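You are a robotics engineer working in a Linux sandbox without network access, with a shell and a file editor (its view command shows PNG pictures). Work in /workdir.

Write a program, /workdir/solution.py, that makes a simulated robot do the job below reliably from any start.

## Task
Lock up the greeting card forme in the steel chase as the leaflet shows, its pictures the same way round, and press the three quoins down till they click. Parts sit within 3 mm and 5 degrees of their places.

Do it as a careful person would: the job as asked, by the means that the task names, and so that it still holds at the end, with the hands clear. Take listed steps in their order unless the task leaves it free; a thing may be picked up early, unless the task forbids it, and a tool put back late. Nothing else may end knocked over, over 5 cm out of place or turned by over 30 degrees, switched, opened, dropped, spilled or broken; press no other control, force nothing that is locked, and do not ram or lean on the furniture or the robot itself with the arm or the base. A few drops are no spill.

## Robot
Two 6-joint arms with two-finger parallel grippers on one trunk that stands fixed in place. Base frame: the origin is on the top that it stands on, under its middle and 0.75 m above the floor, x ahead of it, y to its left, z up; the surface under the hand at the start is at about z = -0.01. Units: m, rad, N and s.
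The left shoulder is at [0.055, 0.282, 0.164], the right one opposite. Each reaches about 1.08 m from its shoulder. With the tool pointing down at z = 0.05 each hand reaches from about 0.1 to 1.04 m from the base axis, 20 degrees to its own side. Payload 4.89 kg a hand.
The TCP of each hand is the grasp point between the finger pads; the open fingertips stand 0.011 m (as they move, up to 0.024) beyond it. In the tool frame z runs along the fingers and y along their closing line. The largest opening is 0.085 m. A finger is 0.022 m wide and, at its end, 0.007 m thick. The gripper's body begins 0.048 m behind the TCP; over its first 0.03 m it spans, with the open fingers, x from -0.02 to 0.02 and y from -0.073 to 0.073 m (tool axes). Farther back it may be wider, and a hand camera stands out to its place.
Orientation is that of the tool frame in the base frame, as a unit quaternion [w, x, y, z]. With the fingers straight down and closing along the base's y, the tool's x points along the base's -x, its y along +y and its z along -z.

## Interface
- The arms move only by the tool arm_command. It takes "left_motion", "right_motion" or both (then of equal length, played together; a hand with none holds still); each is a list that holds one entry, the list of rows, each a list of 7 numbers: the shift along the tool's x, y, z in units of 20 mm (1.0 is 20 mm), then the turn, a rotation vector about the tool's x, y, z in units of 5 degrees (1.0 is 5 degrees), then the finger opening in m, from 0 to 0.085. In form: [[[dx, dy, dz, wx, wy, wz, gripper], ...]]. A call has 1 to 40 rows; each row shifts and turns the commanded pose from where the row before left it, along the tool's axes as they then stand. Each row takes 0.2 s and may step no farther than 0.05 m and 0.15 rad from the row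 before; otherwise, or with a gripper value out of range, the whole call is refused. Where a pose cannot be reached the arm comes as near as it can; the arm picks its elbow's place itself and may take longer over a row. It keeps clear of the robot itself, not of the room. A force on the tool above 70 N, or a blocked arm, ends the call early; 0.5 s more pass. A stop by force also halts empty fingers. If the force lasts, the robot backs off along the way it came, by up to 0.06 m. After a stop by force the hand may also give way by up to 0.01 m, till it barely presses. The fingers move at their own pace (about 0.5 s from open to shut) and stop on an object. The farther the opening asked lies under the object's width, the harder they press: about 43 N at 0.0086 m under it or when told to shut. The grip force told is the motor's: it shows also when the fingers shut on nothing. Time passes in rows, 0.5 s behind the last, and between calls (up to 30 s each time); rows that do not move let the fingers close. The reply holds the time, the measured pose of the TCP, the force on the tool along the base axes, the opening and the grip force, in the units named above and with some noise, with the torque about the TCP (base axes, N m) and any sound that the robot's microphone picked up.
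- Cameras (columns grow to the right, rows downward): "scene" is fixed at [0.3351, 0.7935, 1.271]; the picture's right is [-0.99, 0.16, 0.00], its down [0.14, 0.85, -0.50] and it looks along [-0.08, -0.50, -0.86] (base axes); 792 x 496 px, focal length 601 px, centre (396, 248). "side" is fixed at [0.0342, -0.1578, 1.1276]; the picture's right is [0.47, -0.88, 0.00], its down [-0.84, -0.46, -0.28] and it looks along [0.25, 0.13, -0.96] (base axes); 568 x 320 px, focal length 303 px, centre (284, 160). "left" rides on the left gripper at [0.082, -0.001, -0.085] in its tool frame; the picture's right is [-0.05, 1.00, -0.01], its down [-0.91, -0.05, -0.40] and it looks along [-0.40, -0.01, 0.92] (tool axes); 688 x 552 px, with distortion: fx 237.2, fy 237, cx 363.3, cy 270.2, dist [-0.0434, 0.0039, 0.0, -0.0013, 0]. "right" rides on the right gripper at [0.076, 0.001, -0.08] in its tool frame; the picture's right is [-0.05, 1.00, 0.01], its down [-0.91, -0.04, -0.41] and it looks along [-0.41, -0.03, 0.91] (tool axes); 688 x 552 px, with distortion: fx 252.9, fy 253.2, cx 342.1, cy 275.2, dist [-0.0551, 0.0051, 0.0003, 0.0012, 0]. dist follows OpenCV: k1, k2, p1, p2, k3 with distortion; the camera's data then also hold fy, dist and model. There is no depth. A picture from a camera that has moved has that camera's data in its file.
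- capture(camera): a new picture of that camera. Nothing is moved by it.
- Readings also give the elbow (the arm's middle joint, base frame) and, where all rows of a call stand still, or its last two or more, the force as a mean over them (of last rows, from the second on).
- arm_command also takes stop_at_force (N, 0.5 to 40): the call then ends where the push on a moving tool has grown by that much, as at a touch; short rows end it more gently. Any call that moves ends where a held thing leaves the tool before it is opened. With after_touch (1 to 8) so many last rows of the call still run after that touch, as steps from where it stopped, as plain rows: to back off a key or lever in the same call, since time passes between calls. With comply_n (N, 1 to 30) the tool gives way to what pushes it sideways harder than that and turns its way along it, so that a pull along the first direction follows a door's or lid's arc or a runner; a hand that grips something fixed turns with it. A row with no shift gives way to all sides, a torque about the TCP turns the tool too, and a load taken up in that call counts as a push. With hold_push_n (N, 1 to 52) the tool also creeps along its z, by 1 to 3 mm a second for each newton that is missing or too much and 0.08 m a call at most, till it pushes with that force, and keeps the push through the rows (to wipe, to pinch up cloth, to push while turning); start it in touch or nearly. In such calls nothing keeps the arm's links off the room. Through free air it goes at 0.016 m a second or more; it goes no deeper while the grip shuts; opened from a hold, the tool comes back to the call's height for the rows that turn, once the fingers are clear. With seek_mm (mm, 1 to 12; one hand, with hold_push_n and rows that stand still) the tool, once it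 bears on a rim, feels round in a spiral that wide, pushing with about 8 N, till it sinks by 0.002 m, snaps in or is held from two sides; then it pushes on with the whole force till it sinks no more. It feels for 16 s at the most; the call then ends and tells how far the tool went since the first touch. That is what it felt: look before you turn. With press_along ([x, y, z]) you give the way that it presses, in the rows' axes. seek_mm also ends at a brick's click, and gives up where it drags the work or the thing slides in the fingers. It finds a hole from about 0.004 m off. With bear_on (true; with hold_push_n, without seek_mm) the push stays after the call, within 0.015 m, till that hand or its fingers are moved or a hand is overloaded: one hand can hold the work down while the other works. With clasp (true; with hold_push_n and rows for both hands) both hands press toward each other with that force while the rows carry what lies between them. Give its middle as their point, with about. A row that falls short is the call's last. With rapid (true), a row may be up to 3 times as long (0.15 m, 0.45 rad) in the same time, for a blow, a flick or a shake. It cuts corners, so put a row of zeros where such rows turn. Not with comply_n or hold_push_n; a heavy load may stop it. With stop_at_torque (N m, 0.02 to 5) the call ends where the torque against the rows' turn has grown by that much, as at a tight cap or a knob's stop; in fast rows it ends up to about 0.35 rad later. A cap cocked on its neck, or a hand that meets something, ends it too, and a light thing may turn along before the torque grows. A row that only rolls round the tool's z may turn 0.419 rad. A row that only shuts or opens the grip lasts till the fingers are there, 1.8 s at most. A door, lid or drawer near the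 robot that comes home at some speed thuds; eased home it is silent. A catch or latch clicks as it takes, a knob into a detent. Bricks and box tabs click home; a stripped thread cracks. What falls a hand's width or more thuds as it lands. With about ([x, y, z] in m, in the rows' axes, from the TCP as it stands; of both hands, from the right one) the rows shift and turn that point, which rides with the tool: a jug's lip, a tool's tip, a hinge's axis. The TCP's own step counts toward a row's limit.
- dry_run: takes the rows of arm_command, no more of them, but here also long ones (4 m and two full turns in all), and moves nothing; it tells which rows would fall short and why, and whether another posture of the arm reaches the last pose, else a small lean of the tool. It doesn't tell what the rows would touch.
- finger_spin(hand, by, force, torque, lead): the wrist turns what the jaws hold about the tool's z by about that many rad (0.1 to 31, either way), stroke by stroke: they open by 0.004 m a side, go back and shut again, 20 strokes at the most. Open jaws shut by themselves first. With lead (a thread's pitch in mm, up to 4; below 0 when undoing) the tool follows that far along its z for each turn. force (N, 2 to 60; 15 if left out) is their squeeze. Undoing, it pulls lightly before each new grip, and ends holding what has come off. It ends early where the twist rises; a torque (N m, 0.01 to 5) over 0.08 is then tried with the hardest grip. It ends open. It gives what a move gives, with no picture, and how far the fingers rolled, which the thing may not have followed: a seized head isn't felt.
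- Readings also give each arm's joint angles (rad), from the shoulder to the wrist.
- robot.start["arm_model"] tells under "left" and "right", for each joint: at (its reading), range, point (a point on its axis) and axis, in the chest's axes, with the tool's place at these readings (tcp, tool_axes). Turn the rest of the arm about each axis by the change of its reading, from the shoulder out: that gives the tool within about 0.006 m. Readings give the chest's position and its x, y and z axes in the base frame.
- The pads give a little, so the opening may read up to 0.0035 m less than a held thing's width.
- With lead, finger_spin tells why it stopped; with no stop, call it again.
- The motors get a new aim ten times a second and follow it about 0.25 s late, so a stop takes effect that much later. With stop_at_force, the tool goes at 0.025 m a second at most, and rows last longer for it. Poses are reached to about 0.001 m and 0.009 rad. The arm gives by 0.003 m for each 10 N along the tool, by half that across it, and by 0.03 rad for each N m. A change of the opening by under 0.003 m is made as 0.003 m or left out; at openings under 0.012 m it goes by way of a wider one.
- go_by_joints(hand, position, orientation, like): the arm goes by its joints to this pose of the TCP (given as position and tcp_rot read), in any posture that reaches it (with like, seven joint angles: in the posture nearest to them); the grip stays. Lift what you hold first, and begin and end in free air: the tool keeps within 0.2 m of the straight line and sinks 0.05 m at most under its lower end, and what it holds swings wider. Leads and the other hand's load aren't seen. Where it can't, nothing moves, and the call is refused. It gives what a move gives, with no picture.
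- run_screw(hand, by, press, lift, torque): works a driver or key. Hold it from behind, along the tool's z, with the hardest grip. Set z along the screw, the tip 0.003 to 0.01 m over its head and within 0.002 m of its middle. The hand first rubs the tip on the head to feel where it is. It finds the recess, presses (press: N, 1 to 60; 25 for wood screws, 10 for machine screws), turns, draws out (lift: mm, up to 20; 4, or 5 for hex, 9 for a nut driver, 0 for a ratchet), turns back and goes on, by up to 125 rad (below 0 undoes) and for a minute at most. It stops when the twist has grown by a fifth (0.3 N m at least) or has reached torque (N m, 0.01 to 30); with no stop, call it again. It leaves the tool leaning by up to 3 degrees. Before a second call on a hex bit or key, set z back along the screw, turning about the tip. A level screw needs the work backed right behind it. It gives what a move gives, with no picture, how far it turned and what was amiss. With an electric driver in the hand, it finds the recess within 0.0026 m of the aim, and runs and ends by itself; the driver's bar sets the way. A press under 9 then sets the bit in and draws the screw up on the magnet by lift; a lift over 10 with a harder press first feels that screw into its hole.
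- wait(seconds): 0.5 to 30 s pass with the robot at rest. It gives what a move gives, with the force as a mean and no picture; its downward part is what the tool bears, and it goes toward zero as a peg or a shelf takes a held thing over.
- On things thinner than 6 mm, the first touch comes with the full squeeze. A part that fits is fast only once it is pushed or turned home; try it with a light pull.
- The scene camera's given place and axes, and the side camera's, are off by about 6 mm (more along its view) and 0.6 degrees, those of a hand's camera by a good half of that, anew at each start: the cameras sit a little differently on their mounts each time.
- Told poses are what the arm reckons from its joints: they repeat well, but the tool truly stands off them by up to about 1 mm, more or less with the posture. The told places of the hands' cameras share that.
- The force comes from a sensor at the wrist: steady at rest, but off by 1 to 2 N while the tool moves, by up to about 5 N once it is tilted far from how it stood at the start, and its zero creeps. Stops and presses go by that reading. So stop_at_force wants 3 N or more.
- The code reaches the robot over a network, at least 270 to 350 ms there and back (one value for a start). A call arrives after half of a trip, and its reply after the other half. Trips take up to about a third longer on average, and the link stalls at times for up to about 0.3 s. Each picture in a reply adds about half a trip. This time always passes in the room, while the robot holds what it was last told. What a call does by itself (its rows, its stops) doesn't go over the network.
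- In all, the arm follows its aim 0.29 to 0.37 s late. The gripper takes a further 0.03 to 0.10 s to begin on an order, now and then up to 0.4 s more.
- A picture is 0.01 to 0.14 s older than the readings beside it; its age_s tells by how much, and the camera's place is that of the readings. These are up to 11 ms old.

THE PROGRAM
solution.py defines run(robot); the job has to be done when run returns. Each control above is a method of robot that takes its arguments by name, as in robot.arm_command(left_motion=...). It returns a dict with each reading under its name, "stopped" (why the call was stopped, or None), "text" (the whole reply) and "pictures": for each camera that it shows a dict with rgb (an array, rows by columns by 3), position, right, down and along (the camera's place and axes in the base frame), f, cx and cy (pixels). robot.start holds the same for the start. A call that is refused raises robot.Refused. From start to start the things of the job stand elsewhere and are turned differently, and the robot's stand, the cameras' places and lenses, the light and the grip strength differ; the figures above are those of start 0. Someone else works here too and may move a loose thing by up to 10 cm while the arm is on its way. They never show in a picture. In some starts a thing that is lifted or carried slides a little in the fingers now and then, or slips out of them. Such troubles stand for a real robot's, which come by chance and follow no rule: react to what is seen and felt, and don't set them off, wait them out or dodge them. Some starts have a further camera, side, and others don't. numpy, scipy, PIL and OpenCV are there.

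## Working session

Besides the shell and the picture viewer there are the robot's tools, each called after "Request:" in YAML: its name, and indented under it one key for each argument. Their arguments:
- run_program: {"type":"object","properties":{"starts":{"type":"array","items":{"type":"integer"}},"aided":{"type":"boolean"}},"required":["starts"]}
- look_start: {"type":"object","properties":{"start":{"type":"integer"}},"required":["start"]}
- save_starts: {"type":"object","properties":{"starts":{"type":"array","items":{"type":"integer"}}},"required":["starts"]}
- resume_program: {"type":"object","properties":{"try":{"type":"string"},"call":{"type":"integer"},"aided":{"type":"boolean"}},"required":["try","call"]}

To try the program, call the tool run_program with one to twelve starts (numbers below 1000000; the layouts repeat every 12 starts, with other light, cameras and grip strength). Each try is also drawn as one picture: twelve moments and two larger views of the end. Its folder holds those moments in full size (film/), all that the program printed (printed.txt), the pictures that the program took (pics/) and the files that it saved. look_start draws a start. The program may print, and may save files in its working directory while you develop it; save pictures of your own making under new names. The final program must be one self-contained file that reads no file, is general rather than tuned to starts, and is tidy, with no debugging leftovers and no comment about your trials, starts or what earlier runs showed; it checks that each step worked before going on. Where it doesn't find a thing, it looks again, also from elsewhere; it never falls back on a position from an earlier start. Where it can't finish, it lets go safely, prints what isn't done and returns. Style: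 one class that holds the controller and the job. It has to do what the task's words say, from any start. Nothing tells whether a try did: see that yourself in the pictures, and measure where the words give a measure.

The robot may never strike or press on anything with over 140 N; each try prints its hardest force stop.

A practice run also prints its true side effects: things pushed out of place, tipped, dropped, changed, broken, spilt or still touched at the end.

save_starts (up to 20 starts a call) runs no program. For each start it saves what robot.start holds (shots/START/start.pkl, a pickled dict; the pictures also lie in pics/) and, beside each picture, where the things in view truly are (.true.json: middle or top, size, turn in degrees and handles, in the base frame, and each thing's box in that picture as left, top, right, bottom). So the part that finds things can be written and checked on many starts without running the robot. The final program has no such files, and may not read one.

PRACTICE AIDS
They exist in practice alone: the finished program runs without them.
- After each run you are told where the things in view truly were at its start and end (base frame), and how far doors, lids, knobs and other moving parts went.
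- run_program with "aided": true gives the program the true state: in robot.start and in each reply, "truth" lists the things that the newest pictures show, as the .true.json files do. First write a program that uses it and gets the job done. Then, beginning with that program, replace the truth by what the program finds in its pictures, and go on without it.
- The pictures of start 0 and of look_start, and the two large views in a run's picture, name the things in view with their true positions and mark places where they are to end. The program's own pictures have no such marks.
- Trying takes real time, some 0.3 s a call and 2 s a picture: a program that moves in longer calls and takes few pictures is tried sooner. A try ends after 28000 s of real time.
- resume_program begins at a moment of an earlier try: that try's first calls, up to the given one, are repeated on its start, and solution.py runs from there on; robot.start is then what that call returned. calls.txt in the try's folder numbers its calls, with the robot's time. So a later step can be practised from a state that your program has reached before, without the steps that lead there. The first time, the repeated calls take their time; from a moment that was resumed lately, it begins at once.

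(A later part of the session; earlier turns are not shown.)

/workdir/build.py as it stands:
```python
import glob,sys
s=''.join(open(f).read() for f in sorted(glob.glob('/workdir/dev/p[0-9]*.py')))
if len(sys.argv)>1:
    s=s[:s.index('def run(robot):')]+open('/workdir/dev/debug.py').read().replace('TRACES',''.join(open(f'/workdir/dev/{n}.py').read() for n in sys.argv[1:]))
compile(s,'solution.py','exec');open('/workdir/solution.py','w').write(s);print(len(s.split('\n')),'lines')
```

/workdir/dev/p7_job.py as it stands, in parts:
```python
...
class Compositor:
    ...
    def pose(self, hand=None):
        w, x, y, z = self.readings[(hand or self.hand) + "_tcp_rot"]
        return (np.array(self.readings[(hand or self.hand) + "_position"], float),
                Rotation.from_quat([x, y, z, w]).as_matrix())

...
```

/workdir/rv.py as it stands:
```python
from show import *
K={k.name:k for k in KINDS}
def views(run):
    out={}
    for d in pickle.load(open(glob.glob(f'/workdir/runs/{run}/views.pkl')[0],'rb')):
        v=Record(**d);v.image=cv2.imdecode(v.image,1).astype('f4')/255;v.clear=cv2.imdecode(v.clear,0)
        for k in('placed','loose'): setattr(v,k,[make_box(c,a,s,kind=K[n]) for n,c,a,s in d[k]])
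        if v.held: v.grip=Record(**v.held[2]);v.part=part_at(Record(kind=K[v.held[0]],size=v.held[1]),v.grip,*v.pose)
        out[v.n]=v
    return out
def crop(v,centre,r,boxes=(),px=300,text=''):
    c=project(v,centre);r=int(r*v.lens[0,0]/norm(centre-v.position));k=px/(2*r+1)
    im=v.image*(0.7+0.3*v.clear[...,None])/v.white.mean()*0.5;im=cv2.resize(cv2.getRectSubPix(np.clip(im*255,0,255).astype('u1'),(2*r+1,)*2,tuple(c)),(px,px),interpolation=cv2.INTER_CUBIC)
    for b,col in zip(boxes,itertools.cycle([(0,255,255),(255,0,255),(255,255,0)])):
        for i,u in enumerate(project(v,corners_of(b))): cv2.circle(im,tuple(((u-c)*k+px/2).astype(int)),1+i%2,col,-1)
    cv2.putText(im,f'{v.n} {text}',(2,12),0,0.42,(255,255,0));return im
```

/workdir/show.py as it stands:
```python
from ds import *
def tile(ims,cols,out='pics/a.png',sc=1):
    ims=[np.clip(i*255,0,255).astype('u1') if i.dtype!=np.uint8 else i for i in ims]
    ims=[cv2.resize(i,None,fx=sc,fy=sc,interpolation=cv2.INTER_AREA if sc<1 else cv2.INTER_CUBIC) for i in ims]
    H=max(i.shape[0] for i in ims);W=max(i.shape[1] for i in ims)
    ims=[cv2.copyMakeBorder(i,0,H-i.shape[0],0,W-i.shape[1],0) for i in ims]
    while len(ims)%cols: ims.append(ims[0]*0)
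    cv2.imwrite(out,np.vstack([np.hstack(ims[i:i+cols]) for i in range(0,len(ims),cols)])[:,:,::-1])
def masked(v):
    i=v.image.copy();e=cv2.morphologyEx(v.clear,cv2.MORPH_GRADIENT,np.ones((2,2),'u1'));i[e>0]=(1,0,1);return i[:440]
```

```bash
cd /workdir && cat dev/p5_stray.py dev/p6_plan.py; cat dev/debug.py dev/traces.py; cat mkresume.py; cat t8.py
```

```text
# ---------------------------------------------------------------- finding fallen parts
# A fallen part may lie on any face or lean on anything, so many poses are tried against
# the edges and colours that several views show.

SIGNS = np.array(list(itertools.product((-1, 1), repeat=3)))
EDGES = np.array([(a, b) for a in range(8) for b in range(a) if abs(SIGNS[a] - SIGNS[b]).sum() == 2])
QUARTER_TURNS = Rotation.create_group("O").as_matrix().round()
BLURS = (3.5, 2.2, 1.4, 0.9, 0.6)


def edge_shares(size):
    """Shares of points on a box's twelve edges, a few millimetres apart, and the edge of each."""
    counts = np.maximum(4, (abs(SIGNS[EDGES[:, 0]] - SIGNS[EDGES[:, 1]]) @ size / 0.012).astype(int))
    shares = [np.linspace(*SIGNS[edge] / 2, 2 * count + 1)[1::2] for edge, count in zip(EDGES, counts)]
    return np.vstack(shares), np.repeat(np.arange(12), counts)


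def faces_shown(eye, centres, axes, size):
    """For each edge of one box or many: how many of its two faces look toward the eye."""
    local = np.einsum("...i,...ij->...j", eye - centres, axes) / size
    return (local[..., None, :] * SIGNS[EDGES].sum(1) > 1).sum(-1)


def cells(sheet, points):
    """Where points appear in a sheet."""
    sight = points - sheet.eye
    return ((sheet.eye - sheet.origin + sight * ((sheet.origin[2] - sheet.eye[2]) / sight[..., 2:])) / MM)[..., 1::-1]


def make_sheet(view, grid, kind, known):
    """A view laid flat on the table: the slant of its edges, a kind's colour and what is in sight.

    Its front tells at what height each line of sight meets something known.
    """
    sheet = Record(eye=np.float32(view.position), origin=np.float32(grid[0, 0]))
    sheet.front = np.float32(sheet.eye[2] + (sheet.origin - sheet.eye)[2] * free_share(known, sheet.eye, grid[::2, ::2]))
    image, seen = plan_picture(view, grid)
    light = cv2.GaussianBlur(np.log(image / view.white + 0.2), None, 0.6)
    down, right = np.gradient(light, axis=(0, 1))
    power = (right ** 2 + down ** 2).sum(-1)
    slant = np.dstack([(down ** 2 - right ** 2).sum(-1), -2 * (right * down).sum(-1)])
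    slant /= cv2.dilate(power, np.ones((5, 5)))[..., None] + 0.003
    lines, covered = np.ones((2,) + seen.shape, np.float32)
    for box in known + PLATES:
        corners = np.int32(cells(sheet, corners_of(box)) * 16)
        shown = faces_shown(view.position, box.centre, box.axes, box.size) > 0
        cv2.polylines(lines, corners[EDGES[shown]], False, 0.4, 3, shift=4)
        cv2.fillConvexPoly(covered, cv2.convexHull(corners), 0.7, shift=4)
    hsv = colours(view, grid)[0]
    like = np.maximum(likeness(kind, hsv) * (kind is not COIN_DIE), likeness(DIE_BODY, hsv) * (kind.name in DIES))
    maps = np.float32(np.dstack([slant * lines[..., None], like * covered, seen]) * seen[..., None])
    sheet.maps = [cv2.GaussianBlur(maps, None, blur) * np.float32([np.hypot(1, blur / 0.8)] * 2 + [1, 1]) for blur in BLURS]
    marks = 2 - hsv[..., 1] if kind.name in QUOINS else hsv[..., 2]
    sheet.marks = np.dstack([cv2.GaussianBlur(marks, None, 1.5), np.float32(seen)])
    return sheet


def rate_poses(sheets, stage, centres, axes, size):
    """How well a box in each of these poses explains the edges, and how well the colour."""
    shares, edge = edge_shares(size)
    blend = np.float32((0.5 + shares[:, None] * SIGNS).prod(-1))
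    inner = np.float32((0.5 + (shares[::3] * (1 - 0.005 / size))[:, None] * SIGNS).prod(-1))
    corners = np.float32(carried(SIGNS * size / 2, centres, axes))
    corners[..., 2] += covered_depth(corners)

    def look(maps, weights):
        spots = weights @ flat
        shown = corners[..., 2] @ weights.T > sample(sheet.front, spots / 2, cv2.INTER_NEAREST) - 0.004
        return sample(maps, spots) * shown[..., None]

    sums = 0
    for sheet in sheets:
        flat = cells(sheet, corners)
        x, y = np.moveaxis(flat[:, EDGES[:, 0]] - flat[:, EDGES[:, 1]], -1, 0)
        weight = np.float32([0, 1, 0.5])[faces_shown(sheet.eye, centres, axes, size)] * np.minimum(1, np.hypot(x, y) / 12)
        found = np.add.reduceat(look(sheet.maps[stage], blend), np.unique(edge, return_index=True)[1], 1)
        along = (found[..., 0] * (x * x - y * y) + found[..., 1] * 2 * x * y) / (x * x + y * y + 1e-6)
        inside = look(sheet.maps[-1], inner).sum(1)
        sums = sums + np.array([(weight * along).sum(1), (weight * (found[..., 3] + 0.1 * np.bincount(edge))).sum(1),
                                inside[:, 2], inside[:, 3] + 0.1 * len(inner)])
    return sums[0] / sums[1], sums[2] / sums[3]


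def rate_faces(sheets, kind, centres, axes, size, step):
    """How well the sheets show a kind's picture on the top of a box in each of these poses."""
    if kind.face is None:
        return np.full(len(axes), 0.5)
    spots = kind.spots[1::step, 1::step].reshape(-1, 3) * size
    broad = np.exp(-0.5 * (norm(spots - spots[:, None]) / 0.007) ** 2)
    sharpen = np.float32(np.eye(len(spots)) - broad / broad.sum(0))
    wanted = cv2.GaussianBlur(kind.face, None, 1.8)[1::step, 1::step].ravel() @ sharpen
    points = np.float32(carried(spots, centres, axes))
    matches, weights = 0.35 * 0.05, 0.05
    for sheet in sheets:
        marks, seen = np.moveaxis(sample(sheet.marks, cells(sheet, points)), -1, 0).copy()
        eye = sheet.eye - centres
        facing = (((eye * axes[..., 2]).sum(1) - size[2] / 2) / norm(eye) - 0.15).clip(0) * (seen.mean(1) > 0.9)
        detail = marks @ sharpen
        matches += facing * (detail @ wanted) / (norm(wanted) * np.hypot(norm(detail), 0.015 * norm(marks) + 1e-9))
        weights += facing
    return matches / weights


def tilted(axes, least=0.004):
    """Which of these orientations lean by more than an angle."""
    return abs(axes[..., 2, :]).max(-1) < np.cos(least)


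def flattened(axes):
    """These orientations tipped onto their nearest faces."""
    rows, up = np.arange(len(axes)), abs(axes[:, 2]).argmax(1)
    lean = np.cross(axes[rows, :, up] * np.sign(axes[rows, 2, up])[:, None], UP)
    return from_rotvec(lean / np.sinc(np.arcsin(norm(lean)) / np.pi)[:, None]) @ axes


def draw_poses(sheets, grid, size, guess, rng, count=40000):
    """Random poses of a box: near a guess, or else wherever the sheets show something."""
    busy = np.mean([norm(sheet.maps[-1][..., :2]) * (0.3 + sheet.maps[1][..., 2]) for sheet in sheets], 0)
    chance = np.float64(cv2.GaussianBlur(busy, None, 0.4 * np.median(size) / MM)) ** 2 + 1e-9
    if guess:
        chance *= norm((grid - guess.centre)[..., :2]) < 0.015 + 0.1 * size.max()
    centres = grid.reshape(-1, 3)[rng.choice(chance.size, count, p=chance.ravel() / chance.sum())]
    steady = (abs(QUARTER_TURNS[:, 2]) @ size) ** -1.5
    axes = turn(2, rng.uniform(0, 2 * np.pi, count)) @ rng.choice(QUARTER_TURNS, count, p=steady / steady.sum())
    if guess:
        centres[::10], axes[::10] = guess.centre + rng.normal(size=(count // 10, 3)) * 2 * MM, guess.axes
    tilts = rng.normal(size=(count, 3)) * (rng.uniform(size=(count, 1)) < 0.5) * 0.014 / np.sqrt(size @ size - size ** 2)
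    return centres, axes @ from_rotvec(tilts)


def fit_poses(sheets, kind, size, grid, known, guess, rng):
    """The poses of a part over a grid that explain the sheets best, each resting on what is known."""
    origin, heights = grid[0, 0], np.zeros(grid.shape[:2], np.float32)
    for box in sorted(map(standing, known), key=lambda box: on_box(box, UP / 2)[2]):
        top = on_box(box, np.c_[CORNERS, np.full(4, 0.5)]) - origin
        cv2.fillConvexPoly(heights, np.int32(top[:, 1::-1] / MM * 16), top[:, 2].min(), shift=4)
    heights = cv2.erode(heights, np.ones((5, 5)))
    frame = np.vstack([edge_shares(size)[0], SIGNS / 2]) * size

    def headroom(centres, axes):
        points = carried(frame, centres, axes) - origin
        return points[..., 2] - sample(heights, points[..., 1::-1] / MM, cv2.INTER_NEAREST)

    def oddness(centres, axes):
        """What speaks against a pose: a tilt, and one side hanging free above what would bear it."""
        above, sides = headroom(centres, axes), axes[:, :2] @ frame.T
        overhang = np.where(np.hstack([sides, -sides]) > 0, above[:, None], 1).min(2).max(1) - above.min(1)
        return 0.06 * tilted(axes) + 15 * (overhang - 0.003).clip(0, 0.012)

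    def rested(centres, axes, play):
        above = headroom(centres, axes).min(1)
        return centres + UP * (np.clip(above, np.where(tilted(axes), -0.8, -0.2) * play, play) - above)[:, None]

    def rate(stage, centres, axes):
        edges, colour = rate_poses(sheets, stage, centres, axes, size)
        face = rate_faces(sheets, kind, centres, axes, size, 3).clip(0.35) if stage else 0
        return edges + (colour + face) / 2 - oddness(centres, axes)

    centres, axes = draw_poses(sheets, grid, size, guess, rng)
    centres = rested(centres, axes, 0)
    scores = np.concatenate([rate(0, *batch) for batch in zip(np.split(centres, 10), np.split(axes, 10))])
    for stage, (kept, tries, apart) in enumerate(((500, 8, 8), (200, 12, 10), (100, 16, 15), (50, 20, 25), (30, 24, 40))):
        order = np.argsort(-scores)
        niches = np.c_[centres[:, :2] / (apart * MM), abs(axes[:, 2]) / 0.2].round()[order]
        best = order[np.sort(np.unique(niches, axis=0, return_index=True)[1])[:kept]]
        centres, axes = centres[best], axes[best]
        for spread in BLURS[stage] * np.array([1.3, 1.0, 0.7, 0.5, 0.3]) * MM:
            centres, axes = centres.repeat(tries, 0), axes.repeat(tries, 0)
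            steps = rng.normal(size=(len(centres), 6)) * spread * (rng.uniform(size=(len(centres), 6)) < 0.5)
            steps[::tries] = 0
            centres = centres + np.einsum("nij,nj->ni", axes, steps[:, :3] * np.sqrt(size / 0.02))
            axes = axes @ from_rotvec(steps[:, 3:] * 2 / np.sqrt(size @ size - size ** 2))
            axes[1::2] = flattened(axes[1::2])
            axes[2::tries] = axes[::tries] @ rng.choice(like_turns(size), len(axes) // tries)
            centres = rested(centres, axes, stage * MM)
            scores = rate(stage, centres, axes)
            best = scores.reshape(-1, tries).argmax(1) + np.arange(0, len(scores), tries)
            centres, axes, scores = centres[best], axes[best], scores[best]
    centres, axes = (poses[np.argsort(-scores)[:12]] for poses in (centres, axes))
    ratings = zip(*rate_poses(sheets, -1, centres, axes, size), oddness(centres, axes))
    return [make_box(centre, turned, size, kind=kind, edges=edges, colour=colour, oddness=odd)
            for centre, turned, (edges, colour, odd) in zip(centres, axes, ratings)]


def rate_plate(views, part):
    """How much more the views show a die's colour on the upper rim of its walls than below it."""
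    contrasts, wall = [[0.0]], waist_shares(part.size)
    for view in views:
        eye = (view.position - part.centre) @ part.axes
        shown = (np.trunc(2 * wall) @ eye > 0.25 * norm(eye)) & (abs(wall).sum(1) < 1)
        plate, body = likeness(part.kind, colours(view, on_box(part, np.array([wall + 0.41 * UP, wall - 0.2 * UP])))[0])
        contrasts.append((plate - body)[shown])
    return np.concatenate(contrasts).mean()


def like_turns(size):
    """The turns after which a box has the same outline, or very nearly."""
    return QUARTER_TURNS[abs(size @ abs(QUARTER_TURNS) - size).max(1) < 1.5 * MM]


def rolled_away(part, point):
    """Axes of an unmarked part, such that its top has tipped away from where it fell."""
    backward = abs(part.axes[2, 2]) < 0.7 and part.axes[:2, 2] @ (part.centre - point)[:2] < 0
    return part.axes * [1, -1, -1] if backward else part.axes


def loose_part(part, trust, view=None):
    """A fitted part with what is known of it.

    Fallen: it may not stand upright on the table. Examined: untouched since it was seen from all sides.
    Gauged: the jaws have told which face is up. Misses: how often the fingers have not found it there.
    """
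    return Record(**vars(part), trust=trust, view=view, range=norm(view.position - part.centre) if view else np.inf,
                  fallen=False, examined=False, gauged=False, clicked=False, misses=0)


def recognise(views, kind, size, grid, known, guess, rng):
    """The likeliest pose of a part, however it lies, with the evidence for it."""
    sheets = [make_sheet(view, grid, kind, known) for view in views]
    parts = []
    for box in fit_poses(sheets, kind, size, grid, known, guess, rng):
        leans_on_air = tilted(box.axes, 0.14) and least_distance(known, on_box(box, edge_shares(size)[0])) > 0.006
        turned = box.axes @ like_turns(size)
        for axes, face in zip(turned, rate_faces(sheets, kind, box.centre[None], turned, size, 2)):
            part = Record(**{**vars(box), "axes": axes})
            part.face = face if kind.ways > 1 else (face + rate_plate(views, part)) / 2
            part.evidence = part.edges + max(0.0, face - 0.7) - 0.12 * leans_on_air
            part.score = part.edges + (part.colour + part.face) / 2 - part.oddness + 0.005 * axes[2, 2]
            parts.append(part)
    return max(parts, key=lambda part: part.score)


# ---------------------------------------------------------------- grips
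# A grip is the tool's position and axes in the frame of the part that it holds.

WIDEST = 0.072
LIFT = 0.045 * UP


def chase_boxes(chase):
    """The chase's four bars, its two bolted lugs and the pins that guide the quoins."""
    length, width = BED / 2
    rim = RIM_WIDTH / 2
    blocks = [((side * (length + rim), 0), (RIM_WIDTH, BED[1] + 2 * RIM_WIDTH), RIM_HEIGHT) for side in (-1, 1)]
    blocks += [((0, side * (width + rim)), (BED[0], RIM_WIDTH), RIM_HEIGHT) for side in (-1, 1)]
    blocks += [((0, side * (width + 26 * MM)), (30 * MM, 26 * MM), 5 * MM) for side in (-1, 1)]
    blocks += [((6.5 * MM - length, y * MM), (13 * MM, 3 * MM), 6 * MM) for y in (93, 35, 5, -53)]
    blocks += [((x * MM, 6.5 * MM - width), (3 * MM, 13 * MM), 6 * MM) for x in (38, -10)]
    axes = turn(2, chase.yaw)
    return [make_box(chase.centre + axes @ [*middle, (top - BED_THICKNESS) / 2] * chase.scale, axes,
                     np.array([*size, top + BED_THICKNESS]) * chase.scale) for middle, size, top in blocks]


def ground_boxes(chase):
    """The table and the chase's bed."""
    return [make_box(chase.centre - UP * (BED_THICKNESS + 0.5), np.eye(3), [3, 3, 1]),
            make_box(chase.centre - UP * BED_THICKNESS / 2, turn(2, chase.yaw), [*BED * chase.scale, BED_THICKNESS])]


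def least_distance(boxes, points):
    """Least distance of each set of points or balls from the boxes."""
    radii = points[..., 3:].sum(-1)
    least = np.ones(points.shape[:-2])
    for box in boxes:
        least = np.minimum(least, (box_distance(box, points[..., :3]) - radii).min(-1))
    return least


def corners_of(box):
    return on_box(box, SIGNS / 2)


def tool_at(part, grip):
    return part.centre + part.axes @ grip.position, part.axes @ grip.axes


def part_at(part, grip, position, axes):
    """The held part when the tool has this pose."""
    part_axes = axes @ grip.axes.T
    return make_box(position - part_axes @ grip.position, part_axes, part.size, kind=part.kind)


def standing(part):
    """The same box with its axes reordered so that the last one points up."""
    order = np.roll(np.arange(3), -1 - np.argmax(abs(part.axes[2])))
    sign = np.sign(part.axes[2, order[2]])
    return make_box(part.centre, part.axes[:, order] * [1, sign, sign], part.size[order])


def rise_over(part):
    """The way up from a grip till the fingers are well clear of the part."""
    return LIFT + UP * max(0.0, standing(part).size[2] / 2 - 0.012)


def turns_left(part):
    """How many quarter turns between the fingers it takes to set a part upright."""
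    up = np.argmax(abs(part.axes[2]))
    if up == 2:
        return 0 if part.axes[2, 2] > 0 else 2
    return 1 if part.size[1 - up] < WIDEST else 2


def make_grip(part, tips, axes, width, cost, swing=0.0):
    """A grip from the fingertips' place and the tool's axes in the frame of the standing part."""
    into_part = part.axes.T @ standing(part).axes
    return Record(position=into_part @ (tips - axes[:, 2] * tip_length(width)), axes=into_part @ axes,
                  width=width, cost=cost, swing=swing)


def carrying_grips(part, leans=(0, -0.25, 0.25, -0.5, -0.75), heights_mm=(6.5, 8.5, 10.5), askew=((0, 0),)):
    """Grips that carry a part as it lies. Askew are the twists and rolls that the jaws take out."""
    grips, size = [], standing(part).size
    for quarter, lean, offset, tips, (twist, roll) in itertools.product(
            range(4), leans, np.arange(-66, 67, 6) * MM, np.array(heights_mm) * MM, askew):
        length, width = size[quarter % 2], size[1 - quarter % 2]
        if width > WIDEST or abs(offset) > max(0, length / 2 - 0.009) or size[2] - tips < 5 * MM:
            continue
        frame = turn(2, quarter * np.pi / 2)
        height = max(tips, size[2] - 0.025) - size[2] / 2 + 0.006 * abs(np.sin(lean))
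        cost = 4 * abs(lean) + 8 * abs(twist) + 8 * abs(roll) + 50 * abs(offset) + 150 * tips + 0.2 * (width > length)
        grips.append(make_grip(part, frame @ [offset, 0, height], frame @ turn(0, roll) @ tool_axes(twist, lean),
                               width, cost))
    return grips


def turning_grips(part):
    """Slanting grips whose swing by a quarter turn brings a fallen part nearer to upright."""
    grips, size = [], standing(part).size
    for quarter, lean in itertools.product(range(4), (-0.87, 0.7, -1.0, 0.57)):
        length, width = size[quarter % 2], size[1 - quarter % 2]
        ahead = min(5 * MM, length / 2 - 0.011 * np.cos(lean) - 3 * MM) * np.sign(lean)
        down = min(5 * MM, size[2] / 2 - 0.011 * abs(np.sin(lean)) - 3 * MM)
        grips.append(make_grip(part, turn(2, quarter * np.pi / 2) @ [ahead, 0, -down],
                               tool_axes(quarter * np.pi / 2, lean), width, 10 * width, np.sign(lean) * np.pi / 2))
    return [grip for grip in grips if grip.width < WIDEST and turns_left(swung(part, grip)) < turns_left(part)]


def swung(part, grip):
    """A part as it lies flat after the swing of a grip."""
    axes = flattened(part.axes[None])[0] @ from_rotvec(grip.swing * grip.axes[:, 1])
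    return make_box(part.centre, axes, part.size, kind=part.kind)


def waist_shares(size):
    """Shares of points all round a box at half its height, a few millimetres apart."""
    corners = np.c_[CORNERS, np.zeros(4)]
    return np.vstack([np.linspace(a, b, int(norm((b - a) * size) / 0.004) + 2)
                      for a, b in zip(corners, np.roll(corners, -1, 0))])


def yaw_of(box):
    return np.arctan2(box.axes[1, 0], box.axes[0, 0])




# ---- development only
import pickle, time, traceback
LOG = []; VIEWS = []
def log(*a): LOG.append(' '.join(str(x) for x in a))
def mm(v): return np.round(np.asarray(v, float) * 1000, 1).tolist()
def traced(name, after):
    old = getattr(Compositor, name)
    def new(self, *a, **k):
        t = time.process_time(); r = old(self, *a, **k)
        try: text = after(self, r, *a, **k)
        except Exception as e: text = 'logerr %r' % e
        if text: log('%4d %s %s' % (self.robot.n, self.hand[0], name), text, '(%.0fs)' % (time.process_time() - t) if time.process_time() - t > 3 else '')
        return r
    setattr(Compositor, name, new)
def loc(s, p): return mm((p - s.chase.centre) @ turn(2, s.chase.yaw)) if s.hand in s.chases else mm(p)
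class Spy:
    def __init__(s, robot): s.r = robot; s.start = robot.start; s.Refused = robot.Refused; s.n = 0; s.keys = None
    def __getattr__(s, name):
        def call(**k):
            s.n += 1; r = getattr(s.r, name)(**k)
            s.truth = r.get('truth', [])
            if name == 'arm_command':
                s.keys = s.keys or set(r)
                extra = {q: r[q] for q in set(r) - s.keys if not any(w in q for w in ('mean', 'allow', 'stop', 'hardest'))}
                if extra or (r['stopped'] and 'stop_at_force' not in k) or 'hold_push_n' in k or 'ound' in r['text']:
                    'row 1 (' in str(extra) or log('%4d' % s.n, 'REPLY', r['stopped'], list(extra.values()), [l for l in r['text'].split('\n') if not l.startswith(('left', 'right', 'chest', 'clock', 'stop', 'hardest', 'heard'))])
            return r
        return call
def keep(s, v):
    VIEWS.append(dict(n=s.robot.n, hand=s.hand, image=cv2.imencode('.jpg', np.uint8(v.image * 255 + .5), [1, 96, 7, 0x111111])[1], clear=cv2.imencode('.png', v.clear)[1],
                      **{k: getattr(v, k) for k in ('lens', 'dist', 'told', 'position', 'axes', 'white')}, pose=s.pose(), opening=s.reading('opening'),
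                      held=s.held and (s.held.part.kind.name, s.held.part.size, vars(s.held.grip)), chase=s.chases.get(s.hand),
                      placed=[(p.kind.name, p.centre, p.axes, p.size) for p in s.placed], loose=[(p.kind.name, p.centre, p.axes, p.size) for p in s.loose], fixtures=s.fixtures, lost_at=s.lost_at, flags=[(p.trust, p.fallen, p.gauged) for p in s.loose]))
TRACES
def run(robot):
    job = Compositor(Spy(robot)); t = time.process_time()
    try: job.work()
    except Exception: log(traceback.format_exc()); print(traceback.format_exc()[-500:])
    print('calls', job.robot.n, 'pictures', len(VIEWS), 'cpu', round(time.process_time() - t), 'clock', job.readings.get('clock'))
    open('log.txt', 'w').write('\n'.join(LOG) + '\n'); pickle.dump(VIEWS, open('views.pkl', 'wb'))
traced('snap', keep)
traced('calibrate', lambda s, r: '%s yaw %.2f scale %.4f score %.2f n %d' % (mm(s.chase.centre), np.degrees(s.chase.yaw), s.chase.scale, s.chase.score, len(r)))
traced('survey', lambda s, r: str([(p.kind.name, mm(p.centre[:2]), round(float(p.trust), 2)) for p in s.loose if p.trust < .5]) + ' n=%d fixtures %d' % (len(s.loose), len(s.fixtures)))
traced('travel', lambda s, r, *a: '' if r else 'FAILED %s got %s' % (np.round(a[0], 2), np.round(s.stance(s.hand), 2)))
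traced('look_at', lambda s, r, *a: '' if r else 'FAILED %s' % mm(a[0]))
traced('look_closely', lambda s, r, p, plan: '%s %s %s score %.2f cost %.1f' % (p.kind.name, r, mm(p.centre), p.score, plan.cost))
traced('plan_move', lambda s, r, p, place: 'NONE %s' % p.kind.name if not r else '' if r.into_chase else 'REST %s turns %d swing %.1f to %s' % (p.kind.name, turns_left(p), r.grip.swing, mm(r.landing.centre)))
traced('pick', lambda s, r, p, plan: '%s open-width %s rolled %s' % (r, mm(s.reading('opening') - plan.grip.width), p.gauged))
traced('lower', lambda s, r, l: 'LOST' if r is None else 'short %s' % mm(r))
traced('find_slot', lambda s, r, l: '%s %s' % (r, s.held and mm((s.pose()[0] - tool_at(l, s.held.grip)[0]) @ turn(2, s.chase.yaw))))
traced('push', lambda s, r, p, place, axis: '%d %s %s' % (axis, r, mm((p.centre - place.centre) @ place.axes)[:2]))
traced('measure', lambda s, r, p: '%s score %.2f sight %.2f at %s yaw %.1f' % (r, p.score, p.sight, loc(s, p.centre)[:2], np.degrees(wrap(yaw_of(p) - s.chase.yaw, 2 * np.pi / p.kind.ways))))
traced('seat', lambda s, r, p, i: '%d %s %s' % (i, r, mm(-s.misplacement(p, i)[0])))
traced('press', lambda s, r, p: str(p.clicked))
def told(p): return '%s at %s up %s e%.2f c%.2f f%.2f' % (p.kind.name, mm(p.centre), p.axes[2].round(2), p.edges, p.colour, p.face)
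traced('locate', lambda s, r, views, kind, point, half, guess=None, decoys=(): ('exam ' if guess else 'WIDE ') + told(r) + ' n%d' % len(views))
traced('examine', lambda s, r, p: '' if r else 'REJECTED')
traced('plan_drag', lambda s, r, p: 'DRAG %s' % mm(r))
traced('touch_top', lambda s, r, p: str(mm(r)))
traced('shifted', lambda s, r, t: 'SHIFTED %s' % r)
_feel = Compositor.feel
def feel(s, d, free, far, force=5):
    if s.held and far > 0.05: s.snap()
    return _feel(s, d, free, far, force)
Compositor.feel = feel
import sys,pickle,base64
run,n=sys.argv[1],int(sys.argv[2])
V=[v for v in pickle.load(open(f'runs/{run}/views.pkl','rb')) if v['n']<=n];v=V[-1]
D=dict(chases={u['hand']:u['chase'] for u in V if u['chase']},**{k:v[k] for k in('hand','placed','loose','fixtures','held')})
open('dev/resume.py','w').write(f'''
import base64
def resumed(s):
    D = pickle.loads(base64.b64decode({base64.b64encode(pickle.dumps(D))!r})); K = {{k.name: k for k in KINDS}}
    s.robot.n = {n}; s.chases, s.hand, s.fixtures = D['chases'], D['hand'], D['fixtures']
    for k in ('placed', 'loose'): setattr(s, k, [make_box(c, a, z, kind=K[n], trust=0.6, range=0.4, view=None, score=0.9, sight=1, fallen=False, examined=False, gauged=False, clicked=False) for n, c, a, z in D[k]])
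    if D['held']:
        g = Record(**D['held'][2]); s.hold(part_at(Record(kind=K[D['held'][0]], size=D['held'][1]), g, *s.pose()), g); s.openings[s.hand] = g.width - 0.009
Compositor.survey = resumed
''')
from rv import *
import time
RUNS=sys.argv[1].split(',') if len(sys.argv)>1 else ['016_start5','016_start20','016_start23']
def load(run):
    C=pickle.load(open(f'runs/{run}/cases.pkl','rb'));D={d['n']:d for d in pickle.load(open(f'runs/{run}/views.pkl','rb'))};return C,D
def dec(d):
    v=Record(**d);v.image=cv2.imdecode(v.image,1).astype('f4')/255;v.clear=cv2.imdecode(v.clear,0)
    for k in('placed','loose'): setattr(v,k,[make_box(c,a,s,kind=K[n]) for n,c,a,s in d[k]])
    return v
def draw(v,p,r=None,px=150,text=''):
    r=r or max(0.035,p.size.max()*0.6);im=crop(v,p.centre,r,(),px,text);c=project(v,p.centre);k=px/(2*int(r*v.lens[0,0]/norm(p.centre-v.position))+1)
    u=((project(v,corners_of(p))-c)*k+px/2)
    for e in EDGES[faces_shown(v.position,p.centre,p.axes,p.size)>0]:
        for t in (0,1): cv2.circle(im,tuple(u[e[t]].astype(int)),1,(255,0,255),-1)
    return im
def job(a):
    run,i=a;C,D=DATA[run];c=C[i];V=[dec(D[n]) for n in c['views']];v=V[0];k=K[c['kind']]
    known=[b for b in v.loose+v.placed+chase_boxes(v.chase)+ground_boxes(v.chase)[1:] if box_distance(b,c['near'])<0.25]
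    rng=np.random.default_rng(i);t=time.time()
    g=plan_grid(c['near'],(0.15,0.15),MM);p=recognise(V[:3],k,c['size'],g,known,None,rng);t1=time.time()-t
    G=make_box(c['centre'],c['axes'],c['size']) if c['tag']=='set' else p
    q=recognise(V[3:],k,c['size'],plan_grid(np.r_[G.centre[:2],c['near'][2]],(0.05+p.size.max(),)*2,MM),known,G,rng)
    f=recognise(V[:3],k,c['size'],g,known+[q],None,rng)
    tc=np.array(c['truth']['centre']);F=lambda p:f'{p.edges*100:.0f} {p.colour*100:.0f} {p.face*100:.0f}'
    o=f"{run[9:]}.{i} {k.name[:8]} | {F(p)} d{norm(p.centre-q.centre)*1000:.0f} | {F(q)} d{norm(q.centre-tc)*1000:.0f} z{q.axes[:,2]@c['axes'][:,2] if c['tag']=='set' else q.axes[2,2]:.0f} t{np.degrees(np.arccos(min(1,standing(q).axes[2,2]))):.0f} | {F(f)} {t1:.0f}s"
    return o,[draw(V[j],q,text=f'{i}') for j in (3,4)],q
if __name__=='__main__':
    DATA={r:load(r) for r in RUNS}
    from multiprocessing import Pool
    R=Pool(2).map(job,[(r,i) for r in RUNS for i in range(len(DATA[r][0]))],1)
    print('\n'.join(r[0] for r in R));tile(sum((r[1] for r in R[-12:]),[]),8)
```

```bash
cd /workdir && export OMP_NUM_THREADS=1 && (timeout 560 python t8.py > /tmp/t8.txt 2>&1 & timeout 560 python off.py > /tmp/off.txt 2>&1; wait); tail -30 /tmp/t8.txt | cut -c1-200; tail -30 /tmp/off.txt | cut -c1-250
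```

```text
5.11 black qu | 52 70 50 d0 | 53 78 50 d1 z1 t0 | 56 7 50 5s
5.12 blue quo | 46 89 35 d1 | 45 88 84 d1 z1 t0 | 58 0 35 2s
5.13 blue quo | 54 91 35 d0 | 51 91 35 d2 z1 t0 | 21 58 35 5s
5.14 lantern  | 63 91 66 d0 | 53 91 67 d1 z1 t0 | 23 79 61 5s
5.15 lantern  | 51 91 66 d0 | 47 91 79 d1 z1 t0 | 42 83 17 5s
20.0 red quoi | 64 91 35 d2 | 35 86 37 d2 z1 t0 | 19 56 35 4s
20.1 red quoi | 62 91 35 d0 | 56 91 35 d2 z1 t0 | 31 71 35 5s
20.2 big die | 50 90 72 d0 | 49 90 89 d1 z1 t0 | 39 68 23 6s
20.3 big die | 51 91 32 d0 | 51 91 61 d1 z1 t0 | 27 86 20 9s
20.4 side sti | 49 81 50 d1 | 49 86 50 d1 z-1 t0 | 19 40 50 7s
20.5 side sti | 47 82 50 d1 | 50 79 50 d1 z-0 t0 | 20 59 50 4s
20.6 lantern  | 49 91 66 d0 | 45 91 75 d1 z1 t0 | 41 86 17 6s
20.7 lantern  | 48 91 63 d0 | 47 91 59 d1 z1 t0 | 37 87 36 6s
20.8 long sti | 59 88 50 d0 | 59 88 50 d108 z0 t0 | 24 56 50 6s
20.9 long die | 44 90 82 d60 | 36 90 66 d60 z1 t0 | 41 89 70 7s
20.10 black qu | 58 85 50 d1 | 56 88 50 d1 z1 t0 | 58 0 50 3s
20.11 black qu | 56 86 50 d0 | 61 87 50 d0 z-1 t0 | 31 50 50 5s
20.12 green sp | 52 91 50 d0 | 54 91 50 d1 z1 t0 | 20 60 50 4s
20.13 green sp | 51 90 50 d0 | 54 91 50 d1 z-1 t0 | 19 54 50 3s
23.0 green sp | 50 64 50 d0 | 49 61 50 d1 z0 t0 | 11 54 50 4s
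23.1 black qu | 56 64 50 d0 | 58 62 50 d1 z-0 t0 | 22 56 50 4s
23.2 side sti | 40 73 50 d1 | 34 72 50 d1 z1 t0 | 18 57 50 8s
23.3 red quoi | 57 91 35 d0 | 54 91 35 d90 z-1 t0 | 22 58 35 6s
23.4 red quoi | 47 88 35 d0 | 44 89 35 d88 z-0 t0 | 19 56 35 5s
23.5 blue quo | 37 86 35 d1 | 38 87 79 d59 z0 t0 | 15 56 35 2s
23.6 black qu | 43 86 50 d1 | 47 88 50 d90 z1 t0 | 16 60 50 1s
23.7 long die | 60 91 59 d1 | 49 91 59 d89 z-1 t0 | 9 72 59 3s
23.8 long sti | 59 91 50 d0 | 58 91 50 d122 z1 t0 | 24 61 50 3s
23.9 green sp | 57 91 50 d1 | 57 91 50 d93 z-0 t0 | 23 57 50 2s
23.10 big die | 15 89 39 d0 | 19 89 51 d79 z1 t0 | 10 90 17 3s
0:  1r3.5 6l7.5 9r5.0 11l5.8 12l5.2 t=57
1:  0l2.8 1l5.0 2l2.7 4l2.8 6l4.0 11l4.8 12l4.2 t=44
2:  1l4.0 3l3.0 7l7.7 REST[0.33 0.35 0.  ] 11l4.8 12r4.7 13r3.0 t=41
3:  8r3.4 11r4.8 12r4.2 13l5.0p0.4 REST[ 0.32 -0.47  0.  ] t=47
4:  11l5.8 12l4.5 14l3.3 t=48
5:  7r5.0 8l3.0 11l4.8 12l4.9 t=45
6:  11r4.8 12r3.4 t=39
7:  3r2.8 5r3.3 7l3.0 9r4.0 11r5.8 12r4.5 t=57
8:  0r3.8 7r4.5 9r4.0 10r3.5 11r4.8 12l5.0 13r3.5 t=41
9:  1l4.7 7r4.9 11r4.8 12r4.5 15r4.7 REST[ 0.33 -0.39  0.  ] t=24
10:  2l4.0 4l3.6 8r3.2 11r5.8 12r5.2 13r3.0 14r3.0 t=54
11:  5r2.9 11l4.8 12l3.4 t=35
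```

```bash
cd /workdir && cat lg.sh; grep -v REPLY runs/020_start27/log.txt | awk '$1>=505 && $1<=560' | cut -c1-170; sed -n '518,532p' runs/020_start27/calls.txt | cut -c1-200
```

```text
#!/bin/bash
# lg.sh run pattern
grep -hE "$2" runs/$1/log.txt | sed 's/score //; s/sight //; s/, / /g; s/the commanded pose.*got//; s/the force on the tool changed by as much as was asked/touch/' | cut -c1-${3:-130}
 509 r pick True open-width 0.1 rolled False 
 512 r lower short 0.9 
 512 r find_slot True [-0.6, 0.4, 0.9] 
 516 r measure True score 0.95 sight 1.00 at [-57.0, -23.0] yaw -0.1 
 516 r seat 14 True [0.6, 0.1] 
 520 l look_closely blue quoin True [138.7, -168.3, 3.2] score 0.97 cost 2.2 
 524 l pick True open-width 0.0 rolled False 
 525 l travel FAILED [-1.02  0.67  0.32  0.   -0.    2.57] got [-1.09  0.64  0.31  0.    0.    0.75] 
 525 l lower LOST 
 531 l locate WIDE blue quoin at [222.1, -208.1, 11.5] up [-0.  0. -1.] e0.28 c0.57 f0.35 n3 
 541 l locate exam blue quoin at [218.2, -207.8, 11.4] up [0. 1. 0.] e0.19 c0.57 f0.52 n5 
 541 l examine REJECTED 
 541 l locate WIDE blue quoin at [222.7, -207.9, 21.6] up [-0. -0. -1.] e0.13 c0.56 f0.35 n3 
 558 r locate exam blue quoin at [217.6, -207.9, 11.7] up [-0.  1. -0.] e0.18 c0.55 f0.56 n5 
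 558 r examine REJECTED 
 558 r locate WIDE blue quoin at [218.7, -207.8, 11.2] up [0. 1. 0.] e0.25 c0.55 f0.59 n3 
518 1439.5 s arm_command
519 1441.3 s arm_command
520 1441.6 s capture
521 1443.3 s arm_command
522 1447.1 s arm_command
523 1448.6 s arm_command
524 1451.0 s arm_command
525 1456.6 s arm_command
526 1458.4 s arm_command
527 1458.8 s capture
528 1466.3 s arm_command
529 1466.6 s capture
530 1471.0 s arm_command
531 1471.3 s capture
532 1480.3 s arm_command
```

```bash
cd /workdir && python - <<'E'
s=open('mkresume.py').read()
s=s.replace("gauged=False, clicked=False)","gauged=False, clicked=False, misses=0)")
s=s.replace("Compositor.survey = resumed","    s.loose = [p for p in s.loose if p.kind.name != {sys.argv[3] if len(sys.argv)>3 else ''!r}]; s.lost_at = s.pose()[0]\nCompositor.survey = resumed")
open('mkresume.py','w').write(s)
E
python mkresume.py 020_start27 525 'blue quoin' && python build.py traces resume
```

```text
2024 lines
```

Request:
resume_program:
  try: "020_start27"
  call: 525

```text
start 27: the program ran to its end; ended at 1723 s after 93 calls; force stops 0; side effects: none; picture: runs/021_start27/film.png
truly, at the start (base frame, m): long wooden stick middle [0.406, 0.143, 0.002], turned -111.0 degrees; green spacer middle [0.45, 0.046, 0.003], turned 22.0 degrees; big brass die middle [-0.001, -0.229, 0.005], turned 74.0 degrees; green spacer middle [0.328, 0.026, 0.003], turned -61.0 degrees; copper lantern die middle [0.363, -0.292, 0.005], turned 130.0 degrees; long wooden stick middle [0.172, 0.288, 0.002], turned -158.0 degrees; black quad middle [0.329, -0.402, 0.003], turned 130.0 degrees; long brass die middle [0.263, -0.489, 0.005], turned 103.0 degrees; small coin die middle [0.448, -0.508, 0.005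], turned -50.0 degrees; black quad middle [0.312, 0.36, 0.003], turned -145.0 degrees; long wooden stick middle [0.432, 0.321, 0.002], turned 111.0 degrees; dark side stick middle [0.154, -0.017, 0.002], turned -44.0 degrees; red spring quoin middle [0.154, -0.494, 0.003], turned -158.0 degrees; red spring quoin middle [0.2, 0.178, 0.003], turned 87.0 degrees; blue spring quoin middle [0.139, -0.168, 0.003], turned -27.0 degrees; leaflet middle [0.626, -0.09, 0.13], turned -85.0 degrees
truly, at the end (base frame, m): long wooden stick middle [0.286, -0.112, 0.007], turned 89.0 degrees; copper lantern die middle [0.318, -0.049, 0.01], turned -91.0 degrees; green spacer middle [0.316, -0.15, 0.008], turned -91.0 degrees; big brass die middle [0.316, -0.112, 0.01], turned -91.0 degrees; green spacer middle [0.317, -0.074, 0.008], turned -91.0 degrees; copper lantern die middle [0.315, -0.175, 0.01], turned -91.0 degrees; long wooden stick middle [0.248, -0.111, 0.007], turned 89.0 degrees; black quad middle [0.269, -0.042, 0.008], turned 89.0 degrees; long brass die middle [0.267, -0.1, 0.01], turned -91.0 degrees; small coin die middle [0.266, -0.157, 0.01], turned -91.0 degrees; black quad middle [0.266, -0.18, 0.008], turned 179.0 degrees; long wooden stick middle [0.347, -0.113, 0.007], turned 89.0 degrees; dark side stick middle [0.295, -0.2, 0.007], turned 89.0 degrees; red spring quoin middle [0.225, -0.155, 0.008], turned -91.0 degrees; red spring quoin middle [0.227, -0.07, 0.008], turned -91.0 degrees; blue spring quoin middle [0.294, -0.221, 0.008], turned 89.0 degrees
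The forme is locked up and all three quoins have clicked.
calls 618 pictures 25 cpu 21 clock 1722.7
```

```bash
cd /workdir && grep -v REPLY runs/021_start27/log.txt | cut -c1-170; grep -c REPLY runs/021_start27/log.txt
```

```text
 531 l shifted SHIFTED [] 
 537 l locate WIDE blue quoin at [221.3, -207.7, 13.0] up [-0.04 -0.89  0.46] e0.28 c0.58 f0.82 n3 
 547 l locate exam blue quoin at [221.6, -207.5, 12.7] up [0.   0.77 0.63] e0.31 c0.61 f0.94 n5 
 547 l plan_move REST blue quoin turns 1 swing 0.0 to [330.6, -332.0, 7.1] 
 547 l look_closely blue quoin True [221.6, -207.5, 12.7] score 1.03 cost 4.7 
 547 l plan_move REST blue quoin turns 1 swing 0.0 to [322.7, -336.1, 7.1] 
 552 l pick True open-width 0.0 rolled False 
 556 l lower short 1.3 
 558 l plan_move REST blue quoin turns 1 swing -1.6 to [333.1, -403.3, 3.2] 
 570 r locate exam blue quoin at [320.4, -336.3, 6.7] up [ 0.  1. -0.] e0.43 c0.85 f0.84 n5 
 570 r look_closely blue quoin True [320.4, -336.3, 6.7] score 1.28 cost 1.4 
 570 r plan_move REST blue quoin turns 1 swing -1.6 to [320.0, -359.3, 3.1] 
 574 r pick True open-width -0.0 rolled True 
 577 r lower short -0.9 
 583 l look_closely blue quoin True [321.0, -360.1, 3.1] score 0.87 cost 2.2 
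 588 l pick True open-width -0.0 rolled False 
 591 l lower short 1.5 
 591 l find_slot True [-0.1, 0.0, 1.5] 
 595 l measure True score 0.91 sight 1.00 at [13.3, -88.0] yaw 0.1 
 595 l seat 15 True [-0.1, 0.3] 
 598 l touch_top 1.0 
 600 l press True 
 602 l touch_top 1.2 
 604 l press True 
 606 l touch_top 1.0 
 608 l press True 
 616 l measure True score 0.70 sight 1.00 at [-16.7, 33.5] yaw -0.0 
 616 l shifted SHIFTED [] 
3
```

View /workdir/runs/021_start27/film.png

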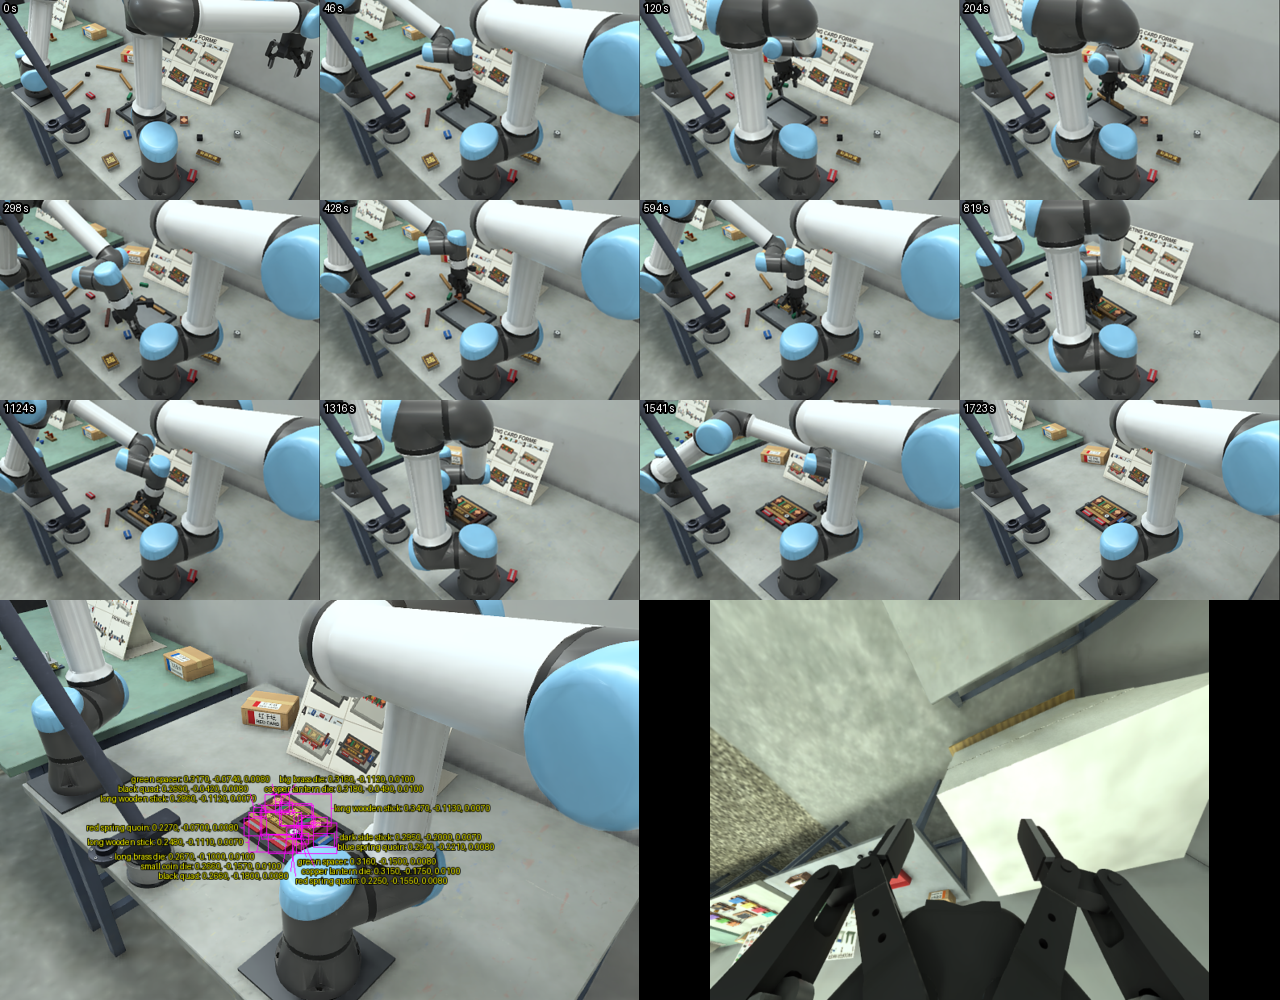

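```bash
cd /workdir && cat lf.py | head -40; cat dev/p4_kinds.py; ls pics | head -40
```

```text
from show import *
C=pickle.load(open('chases.pkl','rb'));ims=[]
sift=cv2.SIFT_create(contrastThreshold=0.02);bf=cv2.BFMatcher()
def g8(i): i=i.mean(-1);return np.clip(i/np.percentile(i,99)*255,0,255).astype('u1')
for s in range(12):
    V,_=dataset(s,('survey','calib'));c=C[s,'left']
    for v in V: mount_camera(v,C[s,v.hand].mount)
    a,b=[[v for v in V if v.hand==h and v.tag=='survey'][1] for h in HANDS]
    (k1,d1),(k2,d2)=[sift.detectAndCompute(g8(v.image),v.clear) for v in(a,b)]
    M=[m for m,n in bf.knnMatch(d1,d2,2) if m.distance<0.8*n.distance]
    r1=rays(a,[k1[m.queryIdx].pt for m in M]);r2=rays(b,[k2[m.trainIdx].pt for m in M]);P=[]
    for x,y in zip(r1,r2):
        t,res,_,_=np.linalg.lstsq(np.c_[x,-y],b.position-a.position,rcond=None)
        if res[0]<0.003**2: P.append(a.position+t[0]*x)
    P=(np.array(P)-c.centre)@turn(2,c.yaw)+[0,0,0.005];P=P[(P[:,2]>0.03)&(P[:,0]>0.19)&(abs(P[:,1])<0.33)&(P[:,2]<0.3)]
    f=least_squares(lambda q:P[:,0]-q[0]+q[1]*P[:,1]-q[2]*P[:,2],[0.22,0,0.5],loss='cauchy',f_scale=0.003).x if len(P)>3 else np.array([.22,0,.5])
    print(s,len(P),f[0].round(3),np.degrees(np.arctan(f[1:])).round(1),round(np.degrees(c.yaw),1),round(c.scale,3))
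    R=turn(2,c.yaw+np.arctan(f[1]))@turn(1,np.arctan(f[2])-np.pi/2)
    G=c.centre+turn(2,c.yaw)@[f[0],0,-0.005]+plan_grid(np.array([0.14,0,0]),(0.2,0.4),0.002)@R.T
    i1,o1=plan_picture(a,G);i2,o2=plan_picture(b,G);im=(i1*o1[...,None]+i2*o2[...,None])/np.maximum(1,o1*1+o2)[...,None]
    ims.append(im[::-1,::-1])
tile(ims,4)

def make_kind(name, size, hue, saturation, value, ways, picture=None, band=None):
    """A kind of part. Its size (mm) runs along the chase's axes; ways counts its like turns.

    The colour ranges are relative to the table. They hold within the band, in mm below the top.
    """
    size = np.array(size, float)
    spots, face = plan_grid(np.zeros(3), size[:2] / 2 - 1.5, 1.0), None
    if picture == "strip":
        face = np.clip(np.where(size > 30, size / 2 - 3, 4)[:2] + 0.5 - abs(spots[..., :2]), 0, 1).prod(-1)
    elif picture:
        ink = np.float32([[".-+#".index(mark) for mark in row] for row in picture.split()]) / 3
        spots = plan_grid(np.zeros(3), np.minimum(size[:2] / 2 - 1.5, np.array(ink.shape) / [1, 2] + [0, 2]), 1.0)
        face = sample(ink, (np.array(ink.shape[::-1]) - 1) / 2 - spots[..., 1::-1] / [1, 2])
    return Record(name=name, size=size * MM, colour=np.float32([hue, saturation, value]), ways=ways,
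                  face=face, spots=spots / size + UP / 2, band=0.5 - np.array(band or (0, size[2])) / size[2])


STICK = make_kind("long stick", (15.7, 167.4, 17), (22, 54), (0.25, 0.7), (0.3, 2), 2)
SIDE_STICK = make_kind("side stick", (119.6, 15.7, 17), (-12, 17), (0.2, 0.58), (0.15, 1), 2)
SPACER = make_kind("green spacer", (47.6, 15.7, 19), (125, 170), (0.3, 1), (0.1, 2), 2)
QUAD = make_kind("black quad", (23.7, 23.7, 19), (0, 360), (0, 0.25), (0, 0.4), 4)
RED_QUOIN = make_kind("red quoin", (27.5, 50, 19.2), (-14, 15), (0.42, 1), (0.4, 2.5), 2, "strip", (1.2, 19.2))
BLUE_QUOIN = make_kind("blue quoin", (40, 27.5, 19.2), (205, 235), (0.38, 1), (0.2, 2.5), 2, "strip", (1.2, 19.2))
LANTERN_DIE = make_kind("lantern die", (47.6, 35.7, 23.3), (-6, 34), (0.2, 0.8), (0.2, 3), 1, LANTERN, (0, 4))
BIG_DIE = make_kind("big die", (47.6, 63.7, 23.3), (24, 62), (0.18, 0.8), (0.2, 3), 1, FORTUNE, (0, 4))
LONG_DIE = make_kind("long die", (23.7, 95.6, 23.3), (24, 62), (0.18, 0.8), (0.2, 3), 1, GREETING, (0, 4))
COIN_DIE = make_kind("coin die", (23.7, 23.7, 23.3), (0, 360), (0, 0.2), (0.1, 3), 4, COIN, (0, 0.5))
DIE_BODY = Record(colour=np.float32([(0, 360), (0, 0.2), (0.6, 9)]))
DIES = (LANTERN_DIE.name, BIG_DIE.name, LONG_DIE.name, COIN_DIE.name)
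QUOINS = (RED_QUOIN.name, BLUE_QUOIN.name)

# The leaflet's order: each part with its middle in mm from the bed's left and top walls.
FORME = [(STICK, 84, 8),
         (LANTERN_DIE, 18, 40), (SPACER, 44, 40), (BIG_DIE, 84, 40), (SPACER, 124, 40), (LANTERN_DIE, 150, 40),
         (STICK, 84, 72),
         (QUAD, 12, 92), (LONG_DIE, 72, 92), (COIN_DIE, 132, 92), (QUAD, 156, 92),
         (STICK, 84, 112), (SIDE_STICK, 176, 60),
         (RED_QUOIN, 42, 134), (RED_QUOIN, 130, 134), (BLUE_QUOIN, 198, 60)]
KINDS = list({kind.name: kind for kind, _, _ in FORME}.values())


a.png
b.png
m0.png
m1.png
```

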